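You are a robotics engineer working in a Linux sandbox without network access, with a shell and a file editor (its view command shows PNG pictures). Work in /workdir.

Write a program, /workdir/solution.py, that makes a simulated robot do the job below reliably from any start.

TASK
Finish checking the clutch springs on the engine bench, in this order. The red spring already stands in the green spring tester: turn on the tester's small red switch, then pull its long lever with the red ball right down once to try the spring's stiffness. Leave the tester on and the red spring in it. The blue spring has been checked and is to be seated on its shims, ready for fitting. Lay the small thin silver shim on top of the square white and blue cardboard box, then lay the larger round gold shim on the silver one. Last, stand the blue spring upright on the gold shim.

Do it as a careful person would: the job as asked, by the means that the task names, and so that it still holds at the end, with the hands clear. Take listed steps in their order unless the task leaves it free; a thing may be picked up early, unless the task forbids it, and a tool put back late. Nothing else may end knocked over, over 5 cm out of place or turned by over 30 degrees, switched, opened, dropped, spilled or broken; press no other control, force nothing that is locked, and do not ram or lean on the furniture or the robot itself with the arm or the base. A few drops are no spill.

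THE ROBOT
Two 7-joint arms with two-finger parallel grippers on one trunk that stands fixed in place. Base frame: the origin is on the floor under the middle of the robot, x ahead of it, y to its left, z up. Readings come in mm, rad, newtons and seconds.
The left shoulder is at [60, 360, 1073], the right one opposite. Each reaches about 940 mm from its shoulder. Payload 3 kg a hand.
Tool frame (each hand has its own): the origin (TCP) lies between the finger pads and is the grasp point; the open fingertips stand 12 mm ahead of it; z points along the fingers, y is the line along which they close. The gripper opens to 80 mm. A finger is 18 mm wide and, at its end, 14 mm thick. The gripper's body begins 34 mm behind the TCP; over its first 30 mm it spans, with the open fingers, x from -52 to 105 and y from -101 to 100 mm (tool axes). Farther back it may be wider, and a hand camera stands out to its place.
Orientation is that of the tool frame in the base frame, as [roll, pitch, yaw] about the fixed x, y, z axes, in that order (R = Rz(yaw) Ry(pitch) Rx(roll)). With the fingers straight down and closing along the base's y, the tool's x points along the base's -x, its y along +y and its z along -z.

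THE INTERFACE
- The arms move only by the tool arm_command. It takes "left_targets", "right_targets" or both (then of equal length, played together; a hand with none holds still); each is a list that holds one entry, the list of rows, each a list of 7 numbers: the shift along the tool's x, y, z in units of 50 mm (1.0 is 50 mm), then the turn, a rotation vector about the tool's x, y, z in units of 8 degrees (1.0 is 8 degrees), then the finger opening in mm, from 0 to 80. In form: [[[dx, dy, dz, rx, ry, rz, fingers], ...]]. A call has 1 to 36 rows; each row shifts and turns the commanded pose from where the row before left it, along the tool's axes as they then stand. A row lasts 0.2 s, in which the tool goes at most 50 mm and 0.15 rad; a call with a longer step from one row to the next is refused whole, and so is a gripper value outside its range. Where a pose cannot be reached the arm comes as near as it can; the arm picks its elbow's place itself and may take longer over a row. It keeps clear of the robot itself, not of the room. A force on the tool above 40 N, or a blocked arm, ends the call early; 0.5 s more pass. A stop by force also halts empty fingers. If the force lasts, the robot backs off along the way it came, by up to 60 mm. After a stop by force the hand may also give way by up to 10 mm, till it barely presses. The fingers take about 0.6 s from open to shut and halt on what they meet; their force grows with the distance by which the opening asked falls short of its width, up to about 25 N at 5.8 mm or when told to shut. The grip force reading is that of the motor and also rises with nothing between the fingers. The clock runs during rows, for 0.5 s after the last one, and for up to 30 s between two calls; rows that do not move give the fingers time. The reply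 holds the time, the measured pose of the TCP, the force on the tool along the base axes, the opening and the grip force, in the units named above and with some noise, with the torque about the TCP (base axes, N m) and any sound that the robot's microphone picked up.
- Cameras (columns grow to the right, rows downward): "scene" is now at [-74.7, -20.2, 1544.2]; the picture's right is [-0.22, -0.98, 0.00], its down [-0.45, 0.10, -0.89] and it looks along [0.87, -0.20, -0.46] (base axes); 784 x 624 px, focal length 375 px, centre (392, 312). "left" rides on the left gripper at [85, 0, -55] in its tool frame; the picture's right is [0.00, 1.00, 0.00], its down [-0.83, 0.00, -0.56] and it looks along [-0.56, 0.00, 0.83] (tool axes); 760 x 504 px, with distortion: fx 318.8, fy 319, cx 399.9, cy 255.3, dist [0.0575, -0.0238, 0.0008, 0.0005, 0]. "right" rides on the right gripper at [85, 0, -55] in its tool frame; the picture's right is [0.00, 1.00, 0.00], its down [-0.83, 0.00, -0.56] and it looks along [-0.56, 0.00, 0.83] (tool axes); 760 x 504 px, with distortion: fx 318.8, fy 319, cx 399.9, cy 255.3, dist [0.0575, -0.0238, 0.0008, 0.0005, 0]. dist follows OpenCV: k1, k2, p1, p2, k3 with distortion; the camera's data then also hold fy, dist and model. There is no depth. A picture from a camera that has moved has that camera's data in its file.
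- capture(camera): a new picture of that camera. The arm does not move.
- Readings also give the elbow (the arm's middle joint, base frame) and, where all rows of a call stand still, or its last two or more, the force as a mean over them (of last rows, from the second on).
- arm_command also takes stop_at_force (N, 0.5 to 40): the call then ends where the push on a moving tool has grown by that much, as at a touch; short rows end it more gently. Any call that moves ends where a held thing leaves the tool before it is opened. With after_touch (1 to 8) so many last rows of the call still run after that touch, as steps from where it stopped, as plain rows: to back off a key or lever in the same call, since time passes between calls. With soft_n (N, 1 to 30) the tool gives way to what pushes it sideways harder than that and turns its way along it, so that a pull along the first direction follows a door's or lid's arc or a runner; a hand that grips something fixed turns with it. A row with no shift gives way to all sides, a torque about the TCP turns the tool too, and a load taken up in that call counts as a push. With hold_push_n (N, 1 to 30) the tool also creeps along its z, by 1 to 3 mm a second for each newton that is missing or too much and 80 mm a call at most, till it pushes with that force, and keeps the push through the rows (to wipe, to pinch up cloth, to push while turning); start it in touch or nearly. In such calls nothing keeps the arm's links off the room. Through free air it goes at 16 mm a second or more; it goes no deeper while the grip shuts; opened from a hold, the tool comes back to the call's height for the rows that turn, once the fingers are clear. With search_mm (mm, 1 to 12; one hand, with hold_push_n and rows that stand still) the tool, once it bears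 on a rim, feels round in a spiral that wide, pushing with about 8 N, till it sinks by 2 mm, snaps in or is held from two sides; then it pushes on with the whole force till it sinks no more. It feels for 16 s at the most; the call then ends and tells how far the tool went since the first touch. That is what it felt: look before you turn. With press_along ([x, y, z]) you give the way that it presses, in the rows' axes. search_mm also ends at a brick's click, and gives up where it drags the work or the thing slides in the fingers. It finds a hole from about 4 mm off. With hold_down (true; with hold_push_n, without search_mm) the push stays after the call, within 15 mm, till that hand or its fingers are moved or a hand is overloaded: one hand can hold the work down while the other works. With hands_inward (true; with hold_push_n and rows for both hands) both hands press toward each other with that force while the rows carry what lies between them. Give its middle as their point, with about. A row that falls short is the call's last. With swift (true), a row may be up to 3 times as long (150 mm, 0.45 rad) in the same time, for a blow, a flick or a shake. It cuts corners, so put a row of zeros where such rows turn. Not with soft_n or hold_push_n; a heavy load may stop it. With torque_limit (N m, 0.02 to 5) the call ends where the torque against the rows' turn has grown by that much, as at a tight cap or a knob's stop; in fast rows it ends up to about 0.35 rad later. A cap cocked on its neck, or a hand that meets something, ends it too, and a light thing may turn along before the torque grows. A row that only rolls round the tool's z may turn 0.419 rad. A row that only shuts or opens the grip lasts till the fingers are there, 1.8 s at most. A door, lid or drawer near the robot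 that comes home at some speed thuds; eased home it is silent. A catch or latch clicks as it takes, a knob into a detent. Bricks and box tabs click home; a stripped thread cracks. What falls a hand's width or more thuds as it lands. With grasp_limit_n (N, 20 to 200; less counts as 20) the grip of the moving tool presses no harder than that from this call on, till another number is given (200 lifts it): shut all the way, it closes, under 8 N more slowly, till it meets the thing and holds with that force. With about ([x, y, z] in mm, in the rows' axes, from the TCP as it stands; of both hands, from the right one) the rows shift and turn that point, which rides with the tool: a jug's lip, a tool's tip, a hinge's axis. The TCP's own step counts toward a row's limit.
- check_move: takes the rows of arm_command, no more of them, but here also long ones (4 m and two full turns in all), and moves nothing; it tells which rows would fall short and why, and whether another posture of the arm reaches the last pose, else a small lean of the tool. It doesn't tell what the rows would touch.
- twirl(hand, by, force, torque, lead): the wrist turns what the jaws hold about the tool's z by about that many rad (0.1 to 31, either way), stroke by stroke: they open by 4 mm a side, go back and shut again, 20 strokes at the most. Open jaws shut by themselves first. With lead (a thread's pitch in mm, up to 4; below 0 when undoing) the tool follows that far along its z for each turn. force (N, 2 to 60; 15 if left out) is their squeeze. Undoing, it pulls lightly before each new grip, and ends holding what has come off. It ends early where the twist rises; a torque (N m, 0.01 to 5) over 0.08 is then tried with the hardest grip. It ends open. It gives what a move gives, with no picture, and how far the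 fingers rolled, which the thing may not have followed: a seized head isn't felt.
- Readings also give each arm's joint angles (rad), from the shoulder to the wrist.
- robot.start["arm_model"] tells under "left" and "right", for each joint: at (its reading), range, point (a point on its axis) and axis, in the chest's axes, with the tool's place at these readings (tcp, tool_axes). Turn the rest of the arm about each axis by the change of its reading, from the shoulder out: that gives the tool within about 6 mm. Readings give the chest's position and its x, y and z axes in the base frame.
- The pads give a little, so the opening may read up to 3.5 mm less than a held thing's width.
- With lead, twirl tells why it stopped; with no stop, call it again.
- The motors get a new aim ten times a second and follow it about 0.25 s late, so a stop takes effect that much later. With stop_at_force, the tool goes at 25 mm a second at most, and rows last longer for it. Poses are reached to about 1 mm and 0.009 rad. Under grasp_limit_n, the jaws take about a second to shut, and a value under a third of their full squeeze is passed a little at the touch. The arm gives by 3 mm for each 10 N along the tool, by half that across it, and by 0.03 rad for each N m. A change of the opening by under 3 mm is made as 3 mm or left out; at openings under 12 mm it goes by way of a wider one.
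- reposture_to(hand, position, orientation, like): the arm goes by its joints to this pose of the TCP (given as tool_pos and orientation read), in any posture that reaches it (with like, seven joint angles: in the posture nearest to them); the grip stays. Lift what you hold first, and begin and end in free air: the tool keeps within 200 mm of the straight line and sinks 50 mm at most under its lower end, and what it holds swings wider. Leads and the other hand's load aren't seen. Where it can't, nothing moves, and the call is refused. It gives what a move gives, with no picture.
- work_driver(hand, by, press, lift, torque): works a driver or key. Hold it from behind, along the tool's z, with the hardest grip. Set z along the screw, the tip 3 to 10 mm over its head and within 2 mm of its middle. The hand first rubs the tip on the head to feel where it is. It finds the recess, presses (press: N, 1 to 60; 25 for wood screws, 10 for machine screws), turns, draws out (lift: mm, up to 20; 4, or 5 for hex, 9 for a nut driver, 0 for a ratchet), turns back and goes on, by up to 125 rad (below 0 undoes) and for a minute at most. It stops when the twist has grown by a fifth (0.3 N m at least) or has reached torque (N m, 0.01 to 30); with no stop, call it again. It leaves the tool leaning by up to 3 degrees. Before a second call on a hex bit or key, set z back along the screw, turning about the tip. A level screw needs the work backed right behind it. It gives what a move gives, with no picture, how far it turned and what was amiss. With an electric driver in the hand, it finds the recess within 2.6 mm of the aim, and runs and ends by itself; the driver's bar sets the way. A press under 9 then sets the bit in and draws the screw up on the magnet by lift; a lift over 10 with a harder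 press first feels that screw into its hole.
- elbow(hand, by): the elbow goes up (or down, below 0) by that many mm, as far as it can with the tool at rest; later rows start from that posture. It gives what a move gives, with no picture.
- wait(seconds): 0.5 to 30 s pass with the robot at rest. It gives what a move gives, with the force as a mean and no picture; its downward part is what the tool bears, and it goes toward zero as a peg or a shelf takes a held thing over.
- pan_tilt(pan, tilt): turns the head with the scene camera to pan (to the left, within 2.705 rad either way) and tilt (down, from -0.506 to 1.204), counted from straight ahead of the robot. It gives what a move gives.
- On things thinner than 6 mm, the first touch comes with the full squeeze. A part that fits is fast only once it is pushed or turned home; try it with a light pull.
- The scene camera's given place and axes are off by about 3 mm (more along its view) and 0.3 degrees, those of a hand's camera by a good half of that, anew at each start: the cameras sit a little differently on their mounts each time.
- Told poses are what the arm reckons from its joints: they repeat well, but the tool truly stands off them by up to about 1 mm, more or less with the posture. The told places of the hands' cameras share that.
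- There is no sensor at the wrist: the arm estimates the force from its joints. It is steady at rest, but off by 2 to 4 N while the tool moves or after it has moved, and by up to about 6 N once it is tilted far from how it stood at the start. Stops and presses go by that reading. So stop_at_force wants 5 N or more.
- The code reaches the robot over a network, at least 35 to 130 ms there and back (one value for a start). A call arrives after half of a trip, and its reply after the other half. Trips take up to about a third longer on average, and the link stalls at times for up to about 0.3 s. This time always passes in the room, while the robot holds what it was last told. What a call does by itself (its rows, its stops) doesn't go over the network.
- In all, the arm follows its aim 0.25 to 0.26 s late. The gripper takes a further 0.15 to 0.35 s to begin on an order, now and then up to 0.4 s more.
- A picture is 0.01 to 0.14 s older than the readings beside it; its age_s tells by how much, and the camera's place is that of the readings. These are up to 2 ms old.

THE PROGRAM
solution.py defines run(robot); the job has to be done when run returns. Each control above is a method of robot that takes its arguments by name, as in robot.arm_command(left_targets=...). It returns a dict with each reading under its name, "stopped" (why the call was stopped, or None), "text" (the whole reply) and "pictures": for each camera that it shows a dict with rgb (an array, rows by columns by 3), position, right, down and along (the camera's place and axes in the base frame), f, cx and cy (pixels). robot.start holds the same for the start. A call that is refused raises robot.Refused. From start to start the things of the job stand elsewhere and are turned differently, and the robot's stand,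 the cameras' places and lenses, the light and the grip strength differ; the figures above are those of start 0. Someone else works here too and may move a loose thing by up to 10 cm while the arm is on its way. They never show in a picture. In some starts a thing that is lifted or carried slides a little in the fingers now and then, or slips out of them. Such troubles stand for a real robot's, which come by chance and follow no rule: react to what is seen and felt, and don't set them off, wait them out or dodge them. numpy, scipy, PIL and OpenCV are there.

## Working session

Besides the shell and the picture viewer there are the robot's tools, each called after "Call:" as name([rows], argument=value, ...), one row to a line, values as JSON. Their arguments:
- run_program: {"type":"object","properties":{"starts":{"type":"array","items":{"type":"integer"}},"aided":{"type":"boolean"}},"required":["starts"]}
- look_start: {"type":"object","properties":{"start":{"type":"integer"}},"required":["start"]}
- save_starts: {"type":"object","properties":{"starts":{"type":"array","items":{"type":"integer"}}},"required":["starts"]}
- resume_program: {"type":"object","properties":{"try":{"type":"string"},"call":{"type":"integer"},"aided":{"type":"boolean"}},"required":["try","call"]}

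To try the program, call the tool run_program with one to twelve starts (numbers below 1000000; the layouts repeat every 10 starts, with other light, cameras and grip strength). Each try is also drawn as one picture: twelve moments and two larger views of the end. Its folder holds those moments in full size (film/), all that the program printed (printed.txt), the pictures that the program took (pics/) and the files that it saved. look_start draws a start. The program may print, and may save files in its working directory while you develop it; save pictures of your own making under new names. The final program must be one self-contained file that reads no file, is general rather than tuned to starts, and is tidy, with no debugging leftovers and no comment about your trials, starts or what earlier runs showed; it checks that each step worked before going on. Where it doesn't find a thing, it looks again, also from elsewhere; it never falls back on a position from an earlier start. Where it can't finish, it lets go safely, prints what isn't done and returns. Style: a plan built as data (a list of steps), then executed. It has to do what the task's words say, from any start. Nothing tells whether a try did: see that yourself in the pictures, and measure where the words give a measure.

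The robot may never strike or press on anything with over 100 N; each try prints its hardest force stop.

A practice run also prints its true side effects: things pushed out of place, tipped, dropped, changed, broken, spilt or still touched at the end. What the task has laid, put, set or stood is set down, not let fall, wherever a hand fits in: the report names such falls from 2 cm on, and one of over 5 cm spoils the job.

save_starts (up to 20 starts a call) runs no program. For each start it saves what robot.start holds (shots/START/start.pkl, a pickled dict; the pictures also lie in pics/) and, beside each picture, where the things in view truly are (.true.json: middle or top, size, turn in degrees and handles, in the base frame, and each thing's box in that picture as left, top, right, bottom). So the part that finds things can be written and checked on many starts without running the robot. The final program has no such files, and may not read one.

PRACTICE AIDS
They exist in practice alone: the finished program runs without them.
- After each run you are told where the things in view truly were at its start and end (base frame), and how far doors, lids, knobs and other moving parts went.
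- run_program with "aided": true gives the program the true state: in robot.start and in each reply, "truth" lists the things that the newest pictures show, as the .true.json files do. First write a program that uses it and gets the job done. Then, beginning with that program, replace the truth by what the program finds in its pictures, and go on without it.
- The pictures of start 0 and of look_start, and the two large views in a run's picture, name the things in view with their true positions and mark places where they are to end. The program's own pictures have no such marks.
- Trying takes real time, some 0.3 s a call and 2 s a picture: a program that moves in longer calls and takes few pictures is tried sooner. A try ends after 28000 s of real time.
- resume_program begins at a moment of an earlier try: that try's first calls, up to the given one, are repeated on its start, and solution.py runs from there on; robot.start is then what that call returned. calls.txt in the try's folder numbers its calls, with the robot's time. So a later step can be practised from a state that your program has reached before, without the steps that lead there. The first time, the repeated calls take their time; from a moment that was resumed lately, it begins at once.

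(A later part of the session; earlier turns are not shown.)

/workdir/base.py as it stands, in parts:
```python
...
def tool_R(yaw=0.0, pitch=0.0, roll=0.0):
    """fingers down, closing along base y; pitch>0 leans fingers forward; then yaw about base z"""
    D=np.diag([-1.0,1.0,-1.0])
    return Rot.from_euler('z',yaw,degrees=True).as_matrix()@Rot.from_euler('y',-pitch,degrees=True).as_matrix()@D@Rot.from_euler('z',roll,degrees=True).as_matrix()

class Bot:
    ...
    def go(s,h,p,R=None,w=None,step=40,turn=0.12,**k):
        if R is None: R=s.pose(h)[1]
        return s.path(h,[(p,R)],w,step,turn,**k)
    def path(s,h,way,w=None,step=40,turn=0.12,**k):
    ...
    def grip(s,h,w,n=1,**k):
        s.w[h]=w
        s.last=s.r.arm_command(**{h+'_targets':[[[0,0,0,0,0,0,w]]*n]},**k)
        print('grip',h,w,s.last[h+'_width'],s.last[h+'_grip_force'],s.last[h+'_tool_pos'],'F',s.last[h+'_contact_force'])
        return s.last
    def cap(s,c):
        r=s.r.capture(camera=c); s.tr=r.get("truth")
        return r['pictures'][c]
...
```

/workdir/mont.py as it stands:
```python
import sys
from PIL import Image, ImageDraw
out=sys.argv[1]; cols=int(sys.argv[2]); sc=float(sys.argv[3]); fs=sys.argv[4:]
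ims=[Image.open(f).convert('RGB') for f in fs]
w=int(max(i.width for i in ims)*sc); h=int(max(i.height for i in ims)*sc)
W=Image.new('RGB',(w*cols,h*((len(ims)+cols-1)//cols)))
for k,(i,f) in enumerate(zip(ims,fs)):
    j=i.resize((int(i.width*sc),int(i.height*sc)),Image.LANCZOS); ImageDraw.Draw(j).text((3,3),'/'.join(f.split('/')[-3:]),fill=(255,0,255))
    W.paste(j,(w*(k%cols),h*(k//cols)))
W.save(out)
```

View /workdir/v/a.png

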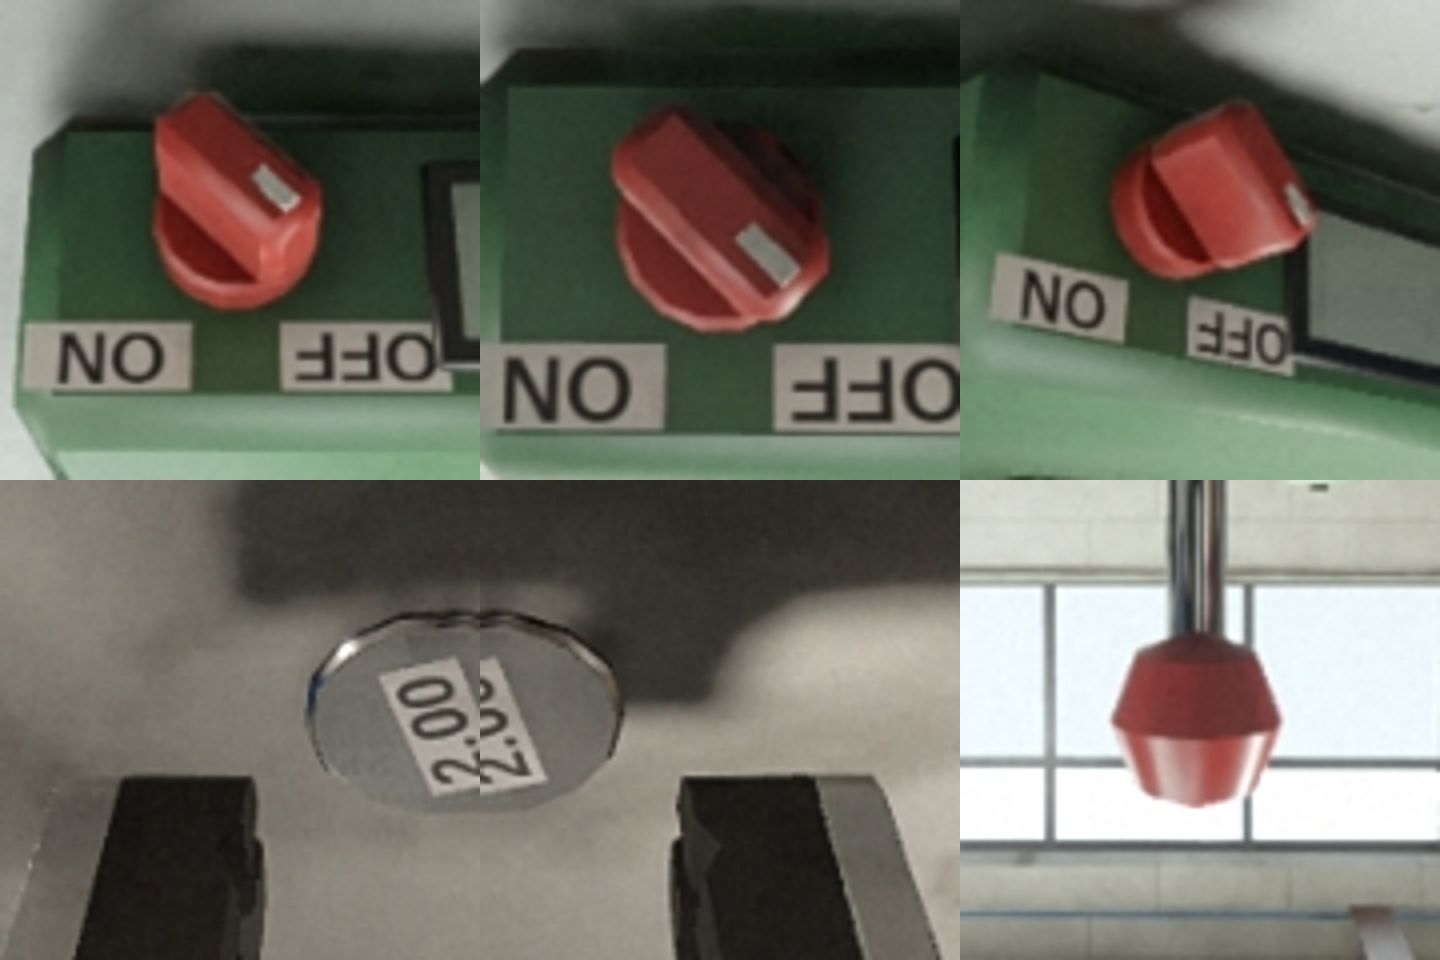

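View /workdir/runs/003_start0/film.png

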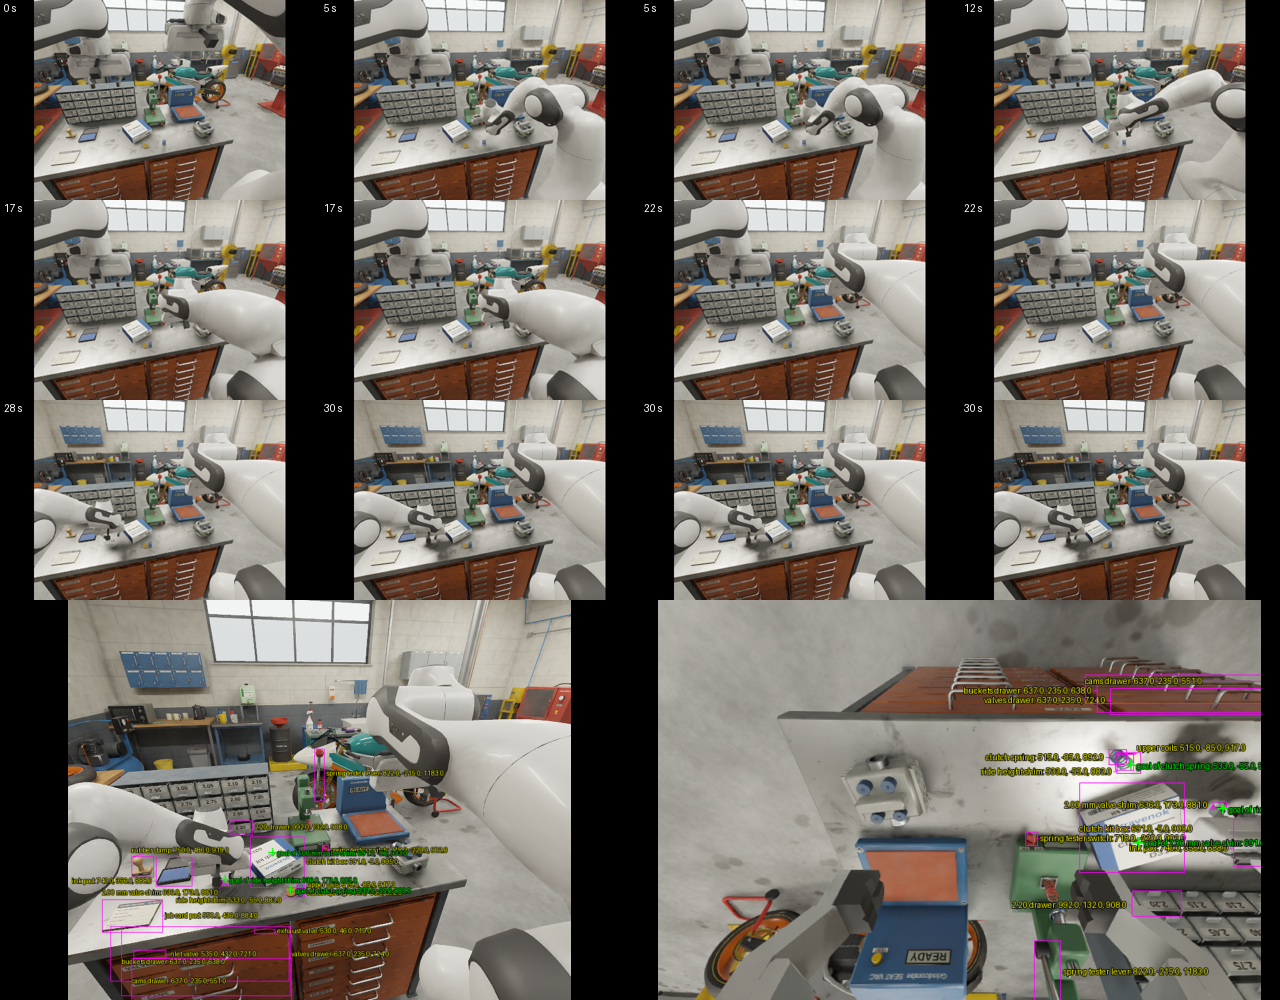

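```bash
cd /workdir; cat > camu.py <<'E'
import json, numpy as np, cv2
from PIL import Image
def load(path):
    c=json.load(open(path.replace('.png','.json')))
    for k in('position','right','down','along'): c[k]=np.array(c[k],float)
    if 'dist' in c: c['dist']=np.array(c['dist'],float)
    c['rgb']=np.array(Image.open(path).convert('RGB'))
    return c
def project(c,P):
    P=np.asarray(P,float); d=P-c['position']
    z=d@c['along']; x=d@c['right']/z; y=d@c['down']/z
    if 'dist' in c:
        k1,k2,p1,p2,k3=c['dist']; r2=x*x+y*y; g=1+k1*r2+k2*r2*r2+k3*r2**3
        x,y=x*g+2*p1*x*y+p2*(r2+2*x*x), y*g+p1*(r2+2*y*y)+2*p2*x*y
    return np.stack([c['cx']+c['f']*x,c['cy']+c.get('fy',c['f'])*y],-1)
def warp(c,o,u,v,nu,nv):
    U,V=np.meshgrid(np.arange(nu),np.arange(nv))
    P=np.array(o,float)+U[...,None]*np.array(u,float)+V[...,None]*np.array(v,float)
    uv=project(c,P).astype(np.float32)
    return cv2.remap(c['rgb'],uv[...,0],uv[...,1],cv2.INTER_CUBIC)
E
python3 - <<'E'
from camu import *
ims=[]
for x in (706,723,730):
  row=[]
  for n in ('007','009','011'):
    c=load(f'runs/003_start0/pics/{n}_right.png')
    im=warp(c,[x,-220+30,902+30],[0,-1/6,0],[0,0,-1/6],360,360).copy()
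    for k in range(0,361,30):
        im[k:k+1,::4]=(255,255,0) if k==180 else (0,255,255); im[::4,k:k+1]=(255,255,0) if k==180 else (0,255,255)
    row.append(im)
  ims.append(np.hstack(row))
Image.fromarray(np.vstack(ims)).save('v/a.png')
E
```

```text
(no output)
```

View /workdir/v/a.png

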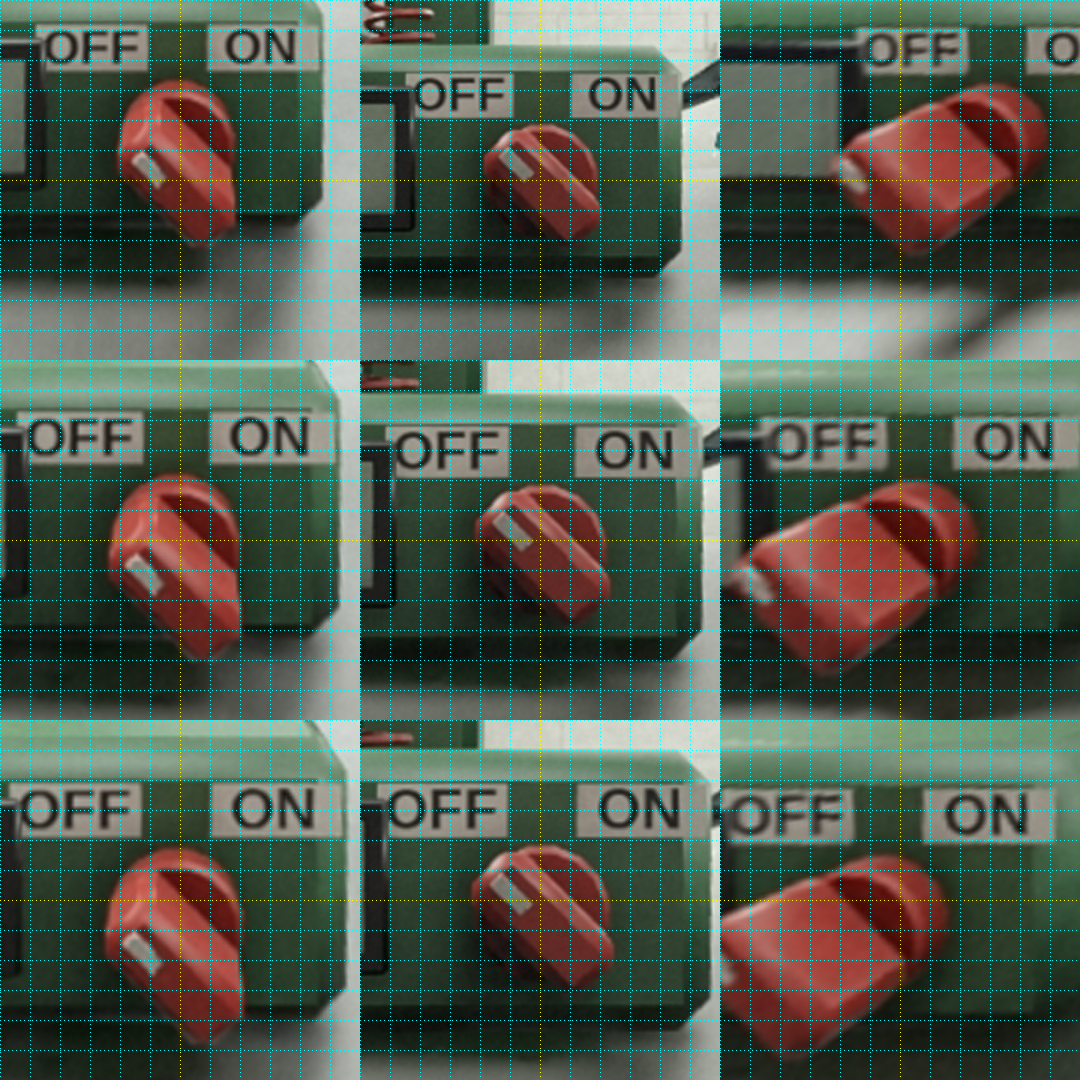

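```bash
cd /workdir; cat > ex2.py <<'E'
def run(robot):
    b=Bot(robot)
    def st(name):
        b.cap('right')
        for t in b.tr:
            if name in t['name'] or 'ram' in t['name']: print('    ',t['name'],t.get('now'))
        snd=[l for l in b.last['text'].split('\n') if not l.startswith(('left_','right_','t:','chest','head','right joints'))]
        if snd: print('    TEXT',snd)
    k=np.array([709,-220,902.]); R=tool_R(0,0); h='right'
    b.go(h,[600,-220,1100],R,w=30)
    b.grip(h,30,2); b.grip(h,30,2)
    b.go(h,[680,-220,960],R)
    b.grip(h,30,2); b.grip(h,30,2)
    b.go(h,[680,-220,900],R)
    b.go(h,[680,-220,885],R,step=3,stop_at_force=6); print(b.last['text'])
    b.grip(h,30,3)
    b.go(h,[680,-220,940],R)
    # right finger inner face at u=+7 -> y=-227 ; tcp y=-227+15
    b.go(h,[709,-212,935],R); st('switch')
    for v in (2,-1,-4,-8):
        b.go(h,[709,-212,902+12+v],R,step=3,stop_at_force=12); st('switch')
    b.go(h,[709,-209.5,902+12-8],R,step=3,stop_at_force=10); st('switch')
    b.go(h,[709,-220,902+12-8],R)
    b.go(h,[709,-220,902+12+7.5],R); st('switch')
    for u in (-5,-3,-1,1,3,6):
        b.go(h,[709,-220-15-u,902+12+7.5],R,step=3,stop_at_force=12); st('switch')
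        if b.last['stopped']: break
    b.go(h,[709,-228,935],R); st('switch')
    b.go(h,[670,-220,960],tool_R(0,10)); st('switch')
    b.go(h,[560,-220,1100],tool_R(0,10),w=60)
    R=tool_R(0,70)
    ball=np.array([793,-215,1293.]); piv=np.array([850,-215,1080.])
    b.go(h,ball-100*R[:,2],R); st('lever')
    b.go(h,ball,R,step=20); st('lever')
    b.grip(h,0,3); st('lever')
    def at(a): return piv+Rot.from_euler('y',-a,degrees=True).apply(ball-piv)
    a0=0
    for a in (20,40,55,65,72,76,80,83):
        b.path(h,[(at(x),R) for x in np.linspace(a0,a,5)[1:]],stop_at_force=30); st('lever'); a0=a
        if b.last['stopped']: break
    b.path(h,[(at(x),R) for x in np.linspace(a0,30,12)[1:]]); st('lever')
    b.grip(h,60,3); st('lever')
    b.go(h,at(30)-100*R[:,2],R); st('lever')
E
cat base.py ex2.py > solution.py
```

```text
(no output)
```

Call:
run_program(starts=[0], aided=true)

```text
start 0: the program ran to its end; ended at 61 s after 64 calls; force stops 1, the hardest at 40 N; side effects: none; picture: runs/004_start0/film.png
truly, at the start (base frame, mm): spring tester switch middle [718.0, -220.0, 902.0], turned to 0.0 degrees (shut 0.0, open 90.0); spring tester lever middle [822.0, -215.0, 1183.0], turned to -0.0 degrees (shut 0.0, open 80.0); 2.00 mm valve shim middle [636.0, 173.0, 881.0], turned -163.0 degrees; clutch kit box middle [691.0, -5.0, 905.0], turned 118.0 degrees; ride height shim middle [533.0, -55.0, 883.0], turned 40.0 degrees; clutch spring middle [513.0, -182.0, 892.0], turned -101.0 degrees
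truly, at the end (base frame, mm): spring tester switch middle [718.0, -220.0, 902.0], turned to 90.0 degrees (shut 0.0, open 90.0); spring tester lever middle [822.0, -215.0, 1183.0], turned to -0.0 degrees (shut 0.0, open 80.0); 2.00 mm valve shim middle [636.0, 173.0, 881.0], turned -163.0 degrees; clutch kit box middle [691.0, -5.0, 905.0], turned 118.0 degrees; ride height shim middle [533.0, -55.0, 883.0], turned 40.0 degrees; clutch spring middle [513.0, -182.0, 892.0], turned -101.0 degrees; spring tester ram middle [830.0, -170.0, 1069.0], slid to -0.0 (shut 0.0, open 55.0); upper coils middle [513.0, -182.0, 917.0], slid to -0.0 (shut 0.0, open 14.0); upper coils middle [830.0, -170.0, 967.0], slid to -0.0 (shut 0.0, open 14.0); clutch spring middle [830.0, -170.0, 942.0], turned 90.0 degrees
truly, parts that move: spring tester switch turns from 0 (shut) to 90 (open) degrees: 0 at the start, 0 to 90 on the way, 90 at the end; spring tester lever turns from 0 (shut) to 80 (open) degrees: -0 at the start, -0 to 66.9 on the way, -0 at the end; upper coils slides from 0 (shut) to 14 (open) mm: -0 at the start, -0 to 10 on the way, -0 at the end; spring tester ram slides from 0 (shut) to 55 (open) mm: -0 at the start, -0 to 46 on the way, -0 at the end; keys drawer slides from 0 (shut) to 377 (open) mm: 0 at the start, 0 to 0 on the way, 0 at the end; spanners drawer slides from 0 (shut) to 377 (open) mm: 0 at the start, 0 to 0 on the way, 0 at the end; 2.55 drawer slides from 0 (shut) to 115 (open) mm: -0 at the start, -0 to -0 on the way, -0 at the end; 2.25 drawer slides from 0 (shut) to 115 (open) mm: -0 at the start, -0 to -0 on the way, -0 at the end
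.3] w 30.2 stop None t 30.0
     spring tester switch 90.0
     spring tester ram -0.0
go right [ 560 -220 1100] -> [ 560.7 -220.  1100.2] rot err 0.25 F [0.2, -0.3, -1.2] w 60.2 stop None t 31.6
go right [ 699.  -215.  1327.2] -> [ 700.3 -215.2 1327. ] rot err 0.43 F [0.3, 2.1, 0.1] w 60.2 stop None t 34.2
     spring tester lever -0.0
     spring tester ram -0.0
go right [ 793. -215. 1293.] -> [ 792.3 -215.4 1292.6] rot err 0.33 F [0.8, 1.7, 0.1] w 60.2 stop None t 36.2
     spring tester lever -0.0
     spring tester ram -0.0
grip right 0 32.6 24.8 [792.2, -215.0, 1292.7] F [2.0, 4.7, -0.2]
     spring tester lever -0.0
     spring tester ram -0.0
go right [ 723.6 -215.  1260.7] -> [ 724.7 -215.1 1261.6] rot err 0.11 F [6.2, 5.0, 2.0] w 32.6 stop None t 41.6
     spring tester lever 19.4
     spring tester ram 13.3
go right [ 669.4 -215.  1206.5] -> [ 670.2 -215.1 1207.8] rot err 0.1 F [5.6, 4.2, 2.7] w 32.6 stop None t 45.5
     spring tester lever 39.4
     spring tester ram 27.1
go right [ 642.8 -215.  1155.5] -> [ 642.7 -215.3 1156. ] rot err 0.27 F [6.9, 5.9, 8.2] w 32.6 stop None t 48.5
     spring tester lever 54.5
     spring tester ram 37.5
go right [ 632.9 -215.  1118.4] -> [ 633.5 -215.1 1122.3] rot err 0.42 F [8.4, 5.5, 17.9] w 32.6 stop None t 50.8
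     spring tester lever 63.6
     spring tester ram 43.7
go right [ 629.8 -215.  1091.6] -> [ 630.9 -215.  1105.2] rot err 0.4 F [2.0, 2.8, 21.6] w 32.6 stop stopped in row 4 (right hand): the force on the tool passed its limit at 40 N (the readings are from after the stop); the commanded pose is now the measured one t 53.7
     spring tester lever 66.7
     spring tester ram 45.9
    TEXT ['stops so far: 1, the hardest at 40 N', 'stopped in row 4 (right hand): the force on the tool passed its limit at 40 N (the readings are from after the stop); the commanded pose is now the measured one']
go right [ 694.1 -215.  1236. ] -> [ 695.8 -215.2 1231.1] rot err 0.55 F [6.0, 3.6, 0.8] w 32.6 stop None t 56.6
     spring tester lever 29.1
     spring tester ram 20.0
    TEXT ['stops so far: 1, the hardest at 40 N']
grip right 60 59.5 0.0 [696.2, -215.0, 1231.5] F [1.1, 1.6, 0.5]
     spring tester lever -0.0
     spring tester ram -0.0
    TEXT ['stops so far: 1, the hardest at 40 N']
go right [ 600.2 -215.  1270.2] -> [ 597.8 -213.8 1269.5] rot err 0.66 F [1.2, 1.9, -0.6] w 59.5 stop None t 60.4
     spring tester lever -0.0
     spring tester ram -0.0
    TEXT ['stops so far: 1, the hardest at 40 N']
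```

```bash
cd /workdir; grep -v -e '^left_' -e 'ram ' runs/004_start0/printed.txt | head -90 | cut -c1-220; P=runs/004_start0/pics; ls $P/*right.png | wc -l;  python3 mont.py v/a.png 3 0.66 $(ls $P/*right.png | sed -n '2p;6p;8p;12p;14p;15p;16p;17p;18p;20p;22p;23p')
```

```text
go right [ 600 -220 1100] -> [ 599.7 -220.2 1100.5] rot err 0.31 F [0.0, -0.7, -0.4] w 30.2 stop None t 3.0
grip right 30 30.2 0.0 [599.8, -219.8, 1099.8] F [0.6, -0.7, -0.8]
grip right 30 30.2 0.0 [599.8, -219.8, 1099.8] F [0.4, -0.8, -0.6]
go right [ 680 -220  960] -> [ 680.7 -219.7  960.2] rot err 0.23 F [0.5, -0.3, -0.5] w 30.2 stop None t 6.5
grip right 30 30.2 0.0 [680.6, -219.9, 960.1] F [0.3, -0.2, -1.3]
grip right 30 30.2 0.1 [680.6, -219.9, 960.2] F [0.2, -0.3, -1.2]
go right [ 680 -220  900] -> [ 679.7 -220.   900.5] rot err 0.48 F [0.7, -0.3, -1.1] w 30.2 stop None t 9.6
go right [ 680 -220  885] -> [ 679.9 -219.8  892.5] rot err 0.37 F [0.5, -0.9, 0.1] w 30.2 stop stopped in row 5 (right hand): the force on the tool changed by as much as was asked; the commanded pose now lies on the row
t: 11.2
right_tool_pos: [679.9, -219.8, 892.5]
right_orientation: [-3.138, 0.004, -3.138]
right_contact_force: [0.5, -0.9, 0.1]
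right_moment: [0.05, 0.06, 0.09]
right_width: 30.2
right_grip_force: 0.3
right_joint angles: [0.199, 0.48, 0.024, 1.885, -0.023, 0.775, 0.236]
right_elbow: [274.0, -314.9, 1315.0]
right joints allow a turn about the tool's z of: [2.443, -4.363]
chest position: [-0.0, 0.0, 1072.9]
chest axes: [[1.0, 0.0, 0.0], [0.0, 1.0, 0.0], [0.0, 0.0, 1.0]]
head pan, tilt: [-0.222, 0.475]
stopped in row 5 (right hand): the force on the tool changed by as much as was asked; the commanded pose now lies on the row's line, as far along as the tool got
grip right 30 30.2 0.0 [680.0, -219.8, 892.5] F [0.5, -1.0, 0.5]
go right [ 680 -220  940] -> [ 680.4 -219.8  939.4] rot err 0.36 F [0.5, -0.1, -1.3] w 30.2 stop None t 13.4
go right [ 709 -212  935] -> [ 708.9 -213.   935.9] rot err 0.54 F [0.4, -1.3, -0.8] w 30.2 stop None t 14.2
     spring tester switch 0.0
go right [ 709 -212  916] -> [ 709.3 -212.   915.8] rot err 0.34 F [-0.7, -1.8, -0.3] w 30.2 stop None t 16.2
     spring tester switch 0.0
go right [ 709 -212  913] -> [ 708.8 -211.9  914.1] rot err 0.42 F [-1.6, -1.0, 1.3] w 30.2 stop None t 17.1
     spring tester switch 1.1
go right [ 709 -212  910] -> [ 709.1 -212.5  909.1] rot err 0.41 F [-0.8, -1.2, 0.5] w 30.2 stop None t 18.2
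     spring tester switch 23.9
go right [ 709 -212  906] -> [ 709.1 -211.8  905.6] rot err 0.28 F [-0.1, -1.3, -0.9] w 30.2 stop None t 19.2
     spring tester switch 34.3
go right [ 709.  -209.5  906. ] -> [ 708.6 -210.6  905.3] rot err 0.54 F [0.3, -3.7, -2.3] w 30.7 stop None t 20.1
     spring tester switch 38.2
go right [ 709 -220  906] -> [ 709.4 -217.7  906.7] rot err 0.25 F [0.1, 0.5, -0.4] w 30.2 stop None t 21.0
go right [ 709.  -220.   921.5] -> [ 708.8 -220.8  921.1] rot err 0.26 F [0.5, -0.7, -1.5] w 30.2 stop None t 21.8
     spring tester switch 38.4
go right [ 709.  -230.   921.5] -> [ 709.2 -229.6  921.6] rot err 0.43 F [1.6, 2.7, -1.0] w 30.7 stop None t 23.2
     spring tester switch 40.6
go right [ 709.  -232.   921.5] -> [ 709.1 -231.9  922.9] rot err 0.46 F [2.9, 3.7, 1.3] w 30.7 stop None t 24.1
     spring tester switch 55.1
go right [ 709.  -234.   921.5] -> [ 708.8 -232.8  922.7] rot err 0.12 F [2.0, 4.7, 2.9] w 31.0 stop None t 25.0
     spring tester switch 62.9
go right [ 709.  -236.   921.5] -> [ 709.1 -236.8  922.9] rot err 0.1 F [-0.5, 3.0, 5.6] w 30.7 stop None t 26.0
     spring tester switch 90.0
    TEXT ['heard: click']
go right [ 709.  -238.   921.5] -> [ 709.1 -236.9  922.8] rot err 0.13 F [-0.4, 4.1, 6.7] w 31.0 stop None t 26.9
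     spring tester switch 90.0
go right [ 709.  -241.   921.5] -> [ 708.9 -237.7  922.4] rot err 0.51 F [-0.5, 10.6, 8.1] w 32.2 stop None t 28.0
     spring tester switch 90.0
go right [ 709 -228  935] -> [ 708.7 -233.9  928.8] rot err 1.03 F [0.6, -1.5, -1.0] w 30.2 stop None t 28.8
     spring tester switch 90.0
go right [ 670 -220  960] -> [ 669.6 -220.2  960.2] rot err 0.14 F [0.1, 0.0, -0.3] w 30.2 stop None t 30.0
     spring tester switch 90.0
go right [ 560 -220 1100] -> [ 560.7 -220.  1100.2] rot err 0.25 F [0.2, -0.3, -1.2] w 60.2 stop None t 31.6
go right [ 699.  -215.  1327.2] -> [ 700.3 -215.2 1327. ] rot err 0.43 F [0.3, 2.1, 0.1] w 60.2 stop None t 34.2
     spring tester lever -0.0
go right [ 793. -215. 1293.] -> [ 792.3 -215.4 1292.6] rot err 0.33 F [0.8, 1.7, 0.1] w 60.2 stop None t 36.2
     spring tester lever -0.0
grip right 0 32.6 24.8 [792.2, -215.0, 1292.7] F [2.0, 4.7, -0.2]
     spring tester lever -0.0
go right [ 723.6 -215.  1260.7] -> [ 724.7 -215.1 1261.6] rot err 0.11 F [6.2, 5.0, 2.0] w 32.6 stop None t 41.6
     spring tester lever 19.4
go right [ 669.4 -215.  1206.5] -> [ 670.2 -215.1 1207.8] rot err 0.1 F [5.6, 4.2, 2.7] w 32.6 stop None t 45.5
     spring tester lever 39.4
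go right [ 642.8 -215.  1155.5] -> [ 642.7 -215.3 1156. ] rot err 0.27 F [6.9, 5.9, 8.2] w 32.6 stop None t 48.5
     spring tester lever 54.5
go right [ 632.9 -215.  1118.4] -> [ 633.5 -215.1 1122.3] rot err 0.42 F [8.4, 5.5, 17.9] w 32.6 stop None t 50.8
     spring tester lever 63.6
go right [ 629.8 -215.  1091.6] -> [ 630.9 -215.  1105.2] rot err 0.4 F [2.0, 2.8, 21.6] w 32.6 stop stopped in row 4 (right hand): the force on the tool passed its limit at 40 N (the readings are from after the stop); t
     spring tester lever 66.7
    TEXT ['stops so far: 1, the hardest at 40 N', 'stopped in row 4 (right hand): the force on the tool passed its limit at 40 N (the readings are from after the stop); the commanded pose is now the measured one']
go right [ 694.1 -215.  1236. ] -> [ 695.8 -215.2 1231.1] rot err 0.55 F [6.0, 3.6, 0.8] w 32.6 stop None t 56.6
     spring tester lever 29.1
    TEXT ['stops so far: 1, the hardest at 40 N']
grip right 60 59.5 0.0 [696.2, -215.0, 1231.5] F [1.1, 1.6, 0.5]
     spring tester lever -0.0
    TEXT ['stops so far: 1, the hardest at 40 N']
go right [ 600.2 -215.  1270.2] -> [ 597.8 -213.8 1269.5] rot err 0.66 F [1.2, 1.9, -0.6] w 59.5 stop None t 60.4
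     spring tester lever -0.0
    TEXT ['stops so far: 1, the hardest at 40 N']
27
```

View /workdir/v/a.png

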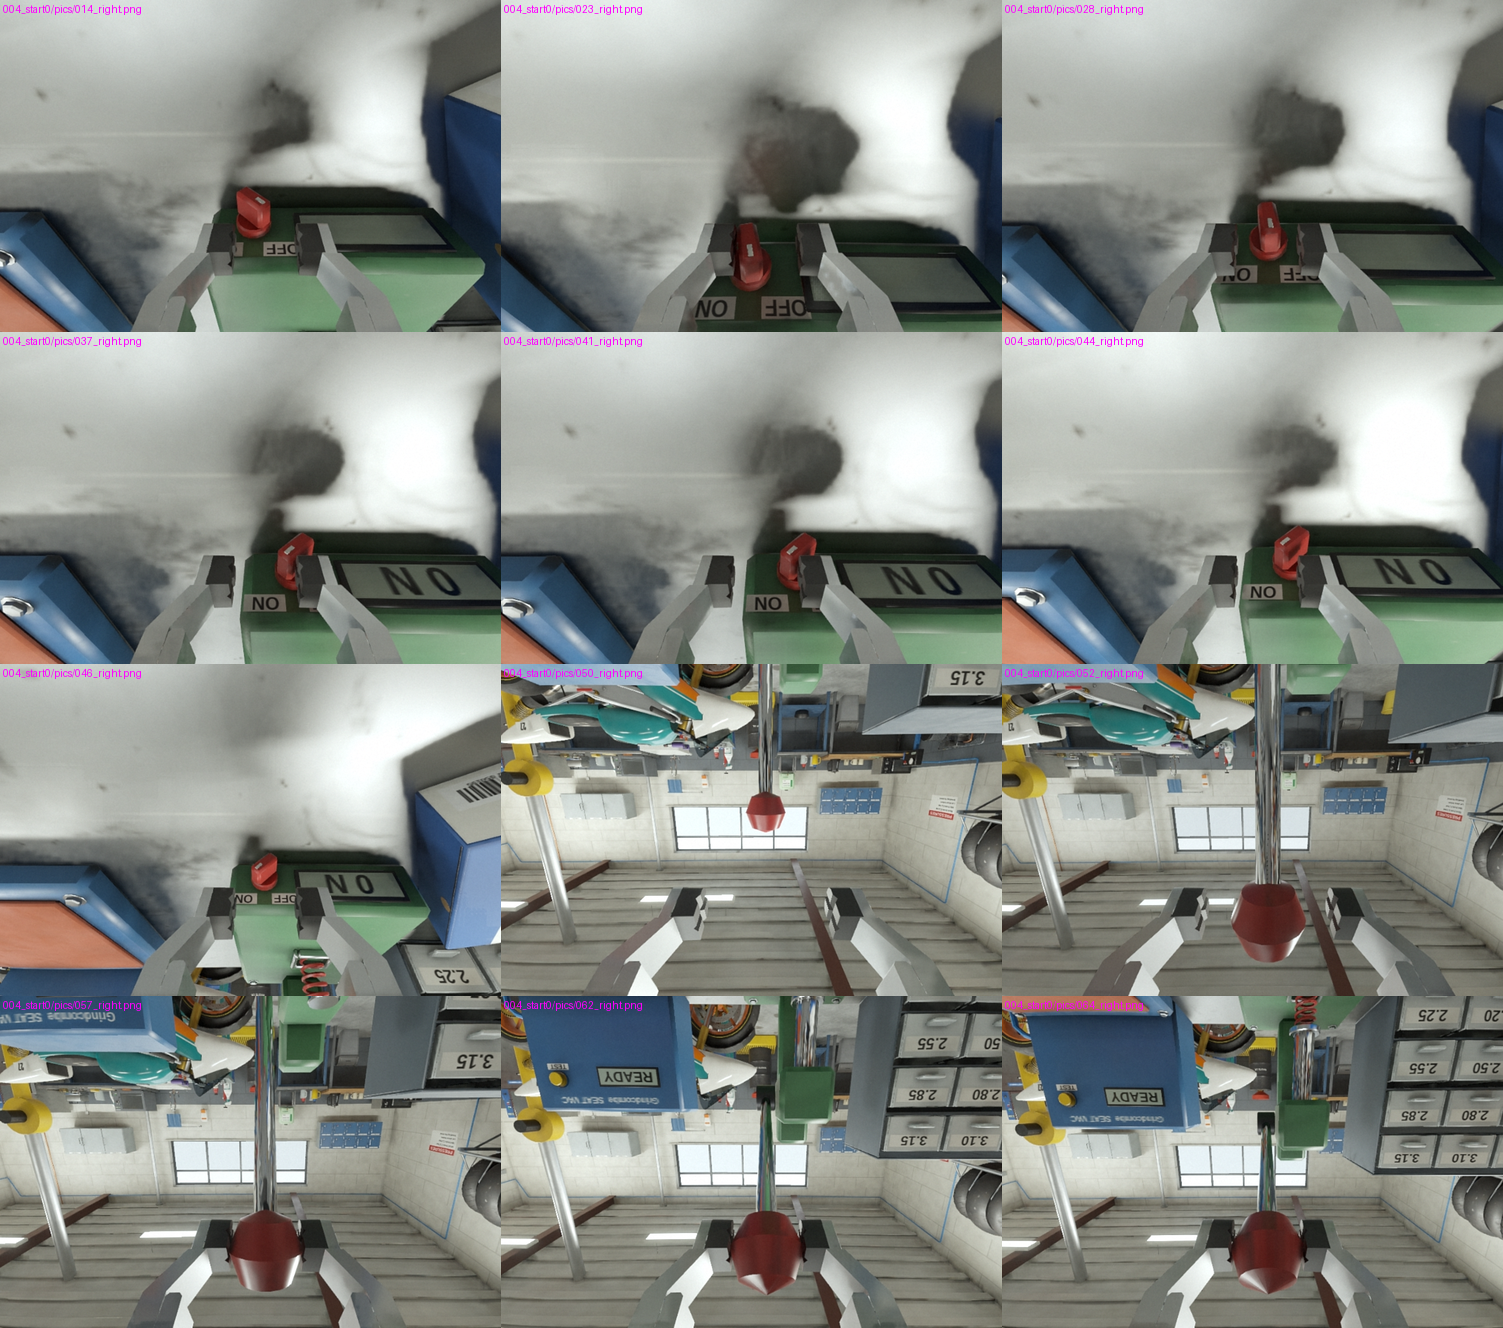

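```bash
cd /workdir; cat runs/004_start0/calls.txt | sed -n 36,64p | tr '\n' ';'; cat > ex3.py <<'E'
def run(robot):
    b=Bot(robot); h='right'; b.w[h]=0
    def st(name):
        b.cap('left')
        print('    ',[(t['name'],t.get('now')) for t in b.tr if 'now' in t and 'drawer' not in t['name']])
        snd=[l for l in b.last['text'].split('\n') if not l.startswith(('left_','right_','t:','chest','head','right joints'))]
        if snd: print('    TEXT',snd)
    R=tool_R(0,70)
    ball=np.array([793,-215,1293.]); piv=np.array([850,-215,1080.])
    def at(a): return piv+Rot.from_euler('y',-a,degrees=True).apply(ball-piv)
    b.go('left',[600,200,1200],tool_R(-30,20))
    b.go('left',[780,10,1020],tool_R(-70,45)); st('')
    a0=0
    for a in (45,55,60,64,66,68,69,70,71,72,74):
        b.path(h,[(at(x),R) for x in np.linspace(a0,a,3 if a>45 else 10)[1:]]); b.grip(h,0,3); print(b.last['right_moment']); st('lever'); a0=a
        if b.last['stopped']: break
    b.cap('scene')
E
cat base.py ex3.py > solution.py
```

```text
36 28.0 s arm_command;37 28.0 s capture;38 28.8 s arm_command;39 28.9 s capture;40 30.0 s arm_command;41 30.0 s capture;42 31.6 s arm_command;43 34.2 s arm_command;44 34.4 s capture;45 36.2 s arm_command;46 36.3 s capture;47 37.9 s arm_command;48 38.0 s capture;49 41.6 s arm_command;50 41.7 s capture;51 45.5 s arm_command;52 45.5 s capture;53 48.5 s arm_command;54 48.6 s capture;55 50.8 s arm_command;56 50.8 s capture;57 53.7 s arm_command;58 53.8 s capture;59 56.6 s arm_command;60 56.6 s capture;61 59.1 s arm_command;62 59.2 s capture;63 60.4 s arm_command;64 60.5 s capture;
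```

Call:
resume_program(try="004_start0", call=47, aided=true)

```text
start 0: the program ran to its end; ended at 69 s after 37 calls; force stops 0; side effects: none; picture: runs/005_start0/film.png
truly, at the start (base frame, mm): spring tester switch middle [718.0, -220.0, 902.0], turned to 0.0 degrees (shut 0.0, open 90.0); spring tester lever middle [822.0, -215.0, 1183.0], turned to -0.0 degrees (shut 0.0, open 80.0); 2.00 mm valve shim middle [636.0, 173.0, 881.0], turned -163.0 degrees; clutch kit box middle [691.0, -5.0, 905.0], turned 118.0 degrees; ride height shim middle [533.0, -55.0, 883.0], turned 40.0 degrees; clutch spring middle [513.0, -182.0, 892.0], turned -101.0 degrees
truly, at the end (base frame, mm): spring tester switch middle [718.0, -220.0, 902.0], turned to 90.0 degrees (shut 0.0, open 90.0); spring tester lever middle [744.0, -215.0, 1088.0], turned to 70.6 degrees (shut 0.0, open 80.0); 2.00 mm valve shim middle [636.0, 173.0, 881.0], turned -163.0 degrees; clutch kit box middle [691.0, -5.0, 905.0], turned 118.0 degrees; ride height shim middle [533.0, -55.0, 883.0], turned 40.0 degrees; clutch spring middle [513.0, -182.0, 892.0], turned -101.0 degrees; spring tester ram middle [830.0, -170.0, 1021.0], slid to 48.6 (shut 0.0, open 55.0); upper coils middle [830.0, -170.0, 954.0], slid to 12.5 (shut 0.0, open 14.0); clutch spring middle [830.0, -170.0, 942.0], turned 90.0 degrees; upper coils middle [513.0, -182.0, 917.0], slid to -0.0 (shut 0.0, open 14.0); 2.85 drawer middle [992.0, 34.0, 1054.0], slid to -0.0 (shut 0.0, open 115.0); 2.55 drawer middle [992.0, 34.0, 981.0], slid to -0.0 (shut 0.0, open 115.0); 3.15 drawer middle [992.0, 34.0, 1127.0], slid to 0.0 (shut 0.0, open 115.0); 2.25 drawer middle [992.0, 34.0, 908.0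], slid to -0.0 (shut 0.0, open 115.0); 2.80 drawer middle [992.0, 132.0, 1054.0], slid to 0.0 (shut 0.0, open 115.0); 2.50 drawer middle [992.0, 132.0, 981.0], slid to 0.0 (shut 0.0, open 115.0)
truly, parts that move: spring tester switch turns from 0 (shut) to 90 (open) degrees: 0 at the start, 0 to 90 on the way, 90 at the end; spring tester lever turns from 0 (shut) to 80 (open) degrees: -0 at the start, -0 to 70.7 on the way, 70.6 at the end; upper coils slides from 0 (shut) to 14 (open) mm: -0 at the start, -0 to 12.5 on the way, -0 at the end; spring tester ram slides from 0 (shut) to 55 (open) mm: -0 at the start, -0 to 48.6 on the way, 48.6 at the end; keys drawer slides from 0 (shut) to 377 (open) mm: 0 at the start, 0 to 0 on the way, 0 at the end; spanners drawer slides from 0 (shut) to 377 (open) mm: 0 at the start, 0 to 0 on the way, 0 at the end; 2.55 drawer slides from 0 (shut) to 115 (open) mm: -0 at the start, -0 to -0 on the way, -0 at the end; 2.25 drawer slides from 0 (shut) to 115 (open) mm: -0 at the start, -0 to -0 on the way, -0 at the end
er lever', 63.3), ('spring tester ram', 43.5), ('upper coils', 7.6), ('upper coils', -0.0)]
go right [ 632.2 -215.  1114.6] -> [ 632.3 -215.1 1115.4] rot err 0.18 F [5.1, 3.0, 20.6] w 32.6 stop None t 54.3
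grip right 0 32.6 25.1 [632.3, -215.1, 1115.4] F [5.3, 2.9, 20.6]
[0.11, 0.24, 0.28]
     [('spring tester switch', 90.0), ('spring tester lever', 65.3), ('spring tester ram', 44.9), ('upper coils', 8.9), ('upper coils', -0.0)]
go right [ 631.2 -215.  1106.9] -> [ 631.1 -215.1 1107.4] rot err 0.15 F [6.1, 3.0, 23.7] w 32.6 stop None t 56.6
grip right 0 32.6 24.9 [631.1, -215.1, 1107.4] F [6.7, 3.1, 23.6]
[-0.1, 0.39, 0.19]
     [('spring tester switch', 90.0), ('spring tester lever', 67.4), ('spring tester ram', 46.3), ('upper coils', 10.3), ('upper coils', -0.0)]
go right [ 630.7 -215.  1103.1] -> [ 630.6 -215.2 1103.5] rot err 0.3 F [7.0, 4.8, 24.9] w 32.6 stop None t 58.9
grip right 0 32.6 25.0 [630.6, -215.2, 1103.5] F [7.1, 4.6, 24.6]
[-0.21, 0.39, -0.03]
     [('spring tester switch', 90.0), ('spring tester lever', 68.3), ('spring tester ram', 47.0), ('upper coils', 10.9), ('upper coils', -0.0)]
go right [ 630.4 -215.  1099.3] -> [ 630.2 -215.  1099.9] rot err 0.38 F [5.2, 2.4, 25.0] w 32.9 stop None t 61.1
grip right 0 32.6 24.8 [630.2, -215.0, 1099.9] F [5.8, 2.2, 25.0]
[-0.23, 0.15, -0.13]
     [('spring tester switch', 90.0), ('spring tester lever', 69.2), ('spring tester ram', 47.6), ('upper coils', 11.5), ('upper coils', -0.0)]
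go right [ 630.  -215.  1095.5] -> [ 629.8 -215.1 1095.3] rot err 0.35 F [2.5, 1.8, 26.5] w 32.6 stop None t 63.4
grip right 0 32.6 24.4 [629.8, -215.1, 1095.3] F [3.2, 2.0, 26.5]
[-0.16, 0.17, -0.04]
     [('spring tester switch', 90.0), ('spring tester lever', 70.1), ('spring tester ram', 48.2), ('upper coils', 12.1), ('upper coils', -0.0)]
go right [ 629.8 -215.  1091.6] -> [ 629.5 -215.2 1092.6] rot err 0.15 F [3.4, 2.5, 26.8] w 32.6 stop None t 65.6
grip right 0 32.6 24.9 [629.5, -215.2, 1092.5] F [3.9, 2.6, 26.5]
[-0.33, 0.04, -0.05]
     [('spring tester switch', 90.0), ('spring tester lever', 70.7), ('spring tester ram', 48.6), ('upper coils', 12.5), ('upper coils', -0.0)]
go right [ 629.5 -215.  1083.9] -> [ 628.6 -214.9 1083.5] rot err 0.17 F [4.6, -0.1, 27.0] w 32.6 stop None t 67.9
grip right 0 32.4 24.6 [628.6, -214.9, 1083.4] F [4.2, 0.3, 26.8]
[-0.19, 0.1, 0.06]
     [('spring tester switch', 90.0), ('spring tester lever', 70.6), ('spring tester ram', 48.6), ('upper coils', 12.5), ('upper coils', -0.0)]
```

```bash
cd /workdir; head -24 runs/005_start0/printed.txt | cut -c1-200; P=runs/005_start0/pics; ls $P | tr '\n' ' ';  python3 mont.py v/a.png 2 1 $(ls $P/*left.png | sed -n '2p;4p;13p') $(ls $P/*scene.png | tail -1)
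```

```text
go left [ 600  200 1200] -> [ 599.6  200.3 1199.9] rot err 0.21 F [-0.1, 1.3, 0.8] w 79.9 stop None t 40.2
go left [ 780   10 1020] -> [ 779.9    9.4 1019.9] rot err 0.26 F [0.0, 0.5, -0.3] w 79.9 stop None t 42.5
     [('spring tester switch', 90.0), ('spring tester lever', -0.0), ('spring tester ram', -0.0), ('upper coils', -0.0)]
    TEXT ["left joints allow a turn about the tool's z of: [3.142, -3.491]"]
go right [ 659.1 -215.  1190.3] -> [ 660.2 -215.1 1192.6] rot err 0.24 F [3.8, 6.2, 4.6] w 32.6 stop None t 45.2
grip right 0 32.6 24.7 [659.5, -214.9, 1191.3] F [3.9, 6.8, 4.0]
[-0.48, 0.19, -0.38]
     [('spring tester switch', 90.0), ('spring tester lever', 44.5), ('spring tester ram', 30.6), ('upper coils', -0.0)]
go right [ 642.8 -215.  1155.5] -> [ 643.2 -215.  1156.9] rot err 0.36 F [3.7, 5.2, 8.9] w 32.6 stop None t 47.6
grip right 0 32.6 24.9 [643.2, -215.0, 1156.9] F [5.1, 5.6, 8.3]
[-0.18, 0.28, -0.31]
     [('spring tester switch', 90.0), ('spring tester lever', 54.3), ('spring tester ram', 37.3), ('upper coils', 1.9)]
go right [ 637.  -215.  1137.1] -> [ 637.5 -215.2 1139.6] rot err 0.25 F [5.1, 4.2, 12.8] w 32.6 stop None t 49.9
grip right 0 32.6 25.0 [637.5, -215.2, 1139.6] F [5.5, 4.7, 12.2]
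[-0.16, -0.17, -0.2]
     [('spring tester switch', 90.0), ('spring tester lever', 59.0), ('spring tester ram', 40.5), ('upper coils', 4.8), ('upper coils', -0.0)]
go right [ 633.6 -215.  1122.1] -> [ 633.8 -214.9 1123.2] rot err 0.43 F [5.0, 4.4, 18.4] w 32.6 stop None t 52.1
grip right 0 32.6 24.9 [633.8, -214.9, 1123.1] F [5.6, 5.0, 18.0]
[-0.1, 0.08, 0.26]
     [('spring tester switch', 90.0), ('spring tester lever', 63.3), ('spring tester ram', 43.5), ('upper coils', 7.6), ('upper coils', -0.0)]
go right [ 632.2 -215.  1114.6] -> [ 632.3 -215.1 1115.4] rot err 0.18 F [5.1, 3.0, 20.6] w 32.6 stop None t 54.3
grip right 0 32.6 25.1 [632.3, -215.1, 1115.4] F [5.3, 2.9, 20.6]
[0.11, 0.24, 0.28]
     [('spring tester switch', 90.0), ('spring tester lever', 65.3), ('spring tester ram', 44.9), ('upper coils', 8.9), ('upper coils', -0.0)]
058_left.json 058_left.png 062_left.json 062_left.png 065_left.json 065_left.png 069_left.json 069_left.png 072_left.json 072_left.png 075_left.json 075_left.png 079_left.json 079_left.png 082_left.json 082_left.png 086_left.json 086_left.png 089_left.json 089_left.png 092_left.json 092_left.png 096_left.json 096_left.png 097_scene.json 097_scene.png 
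```

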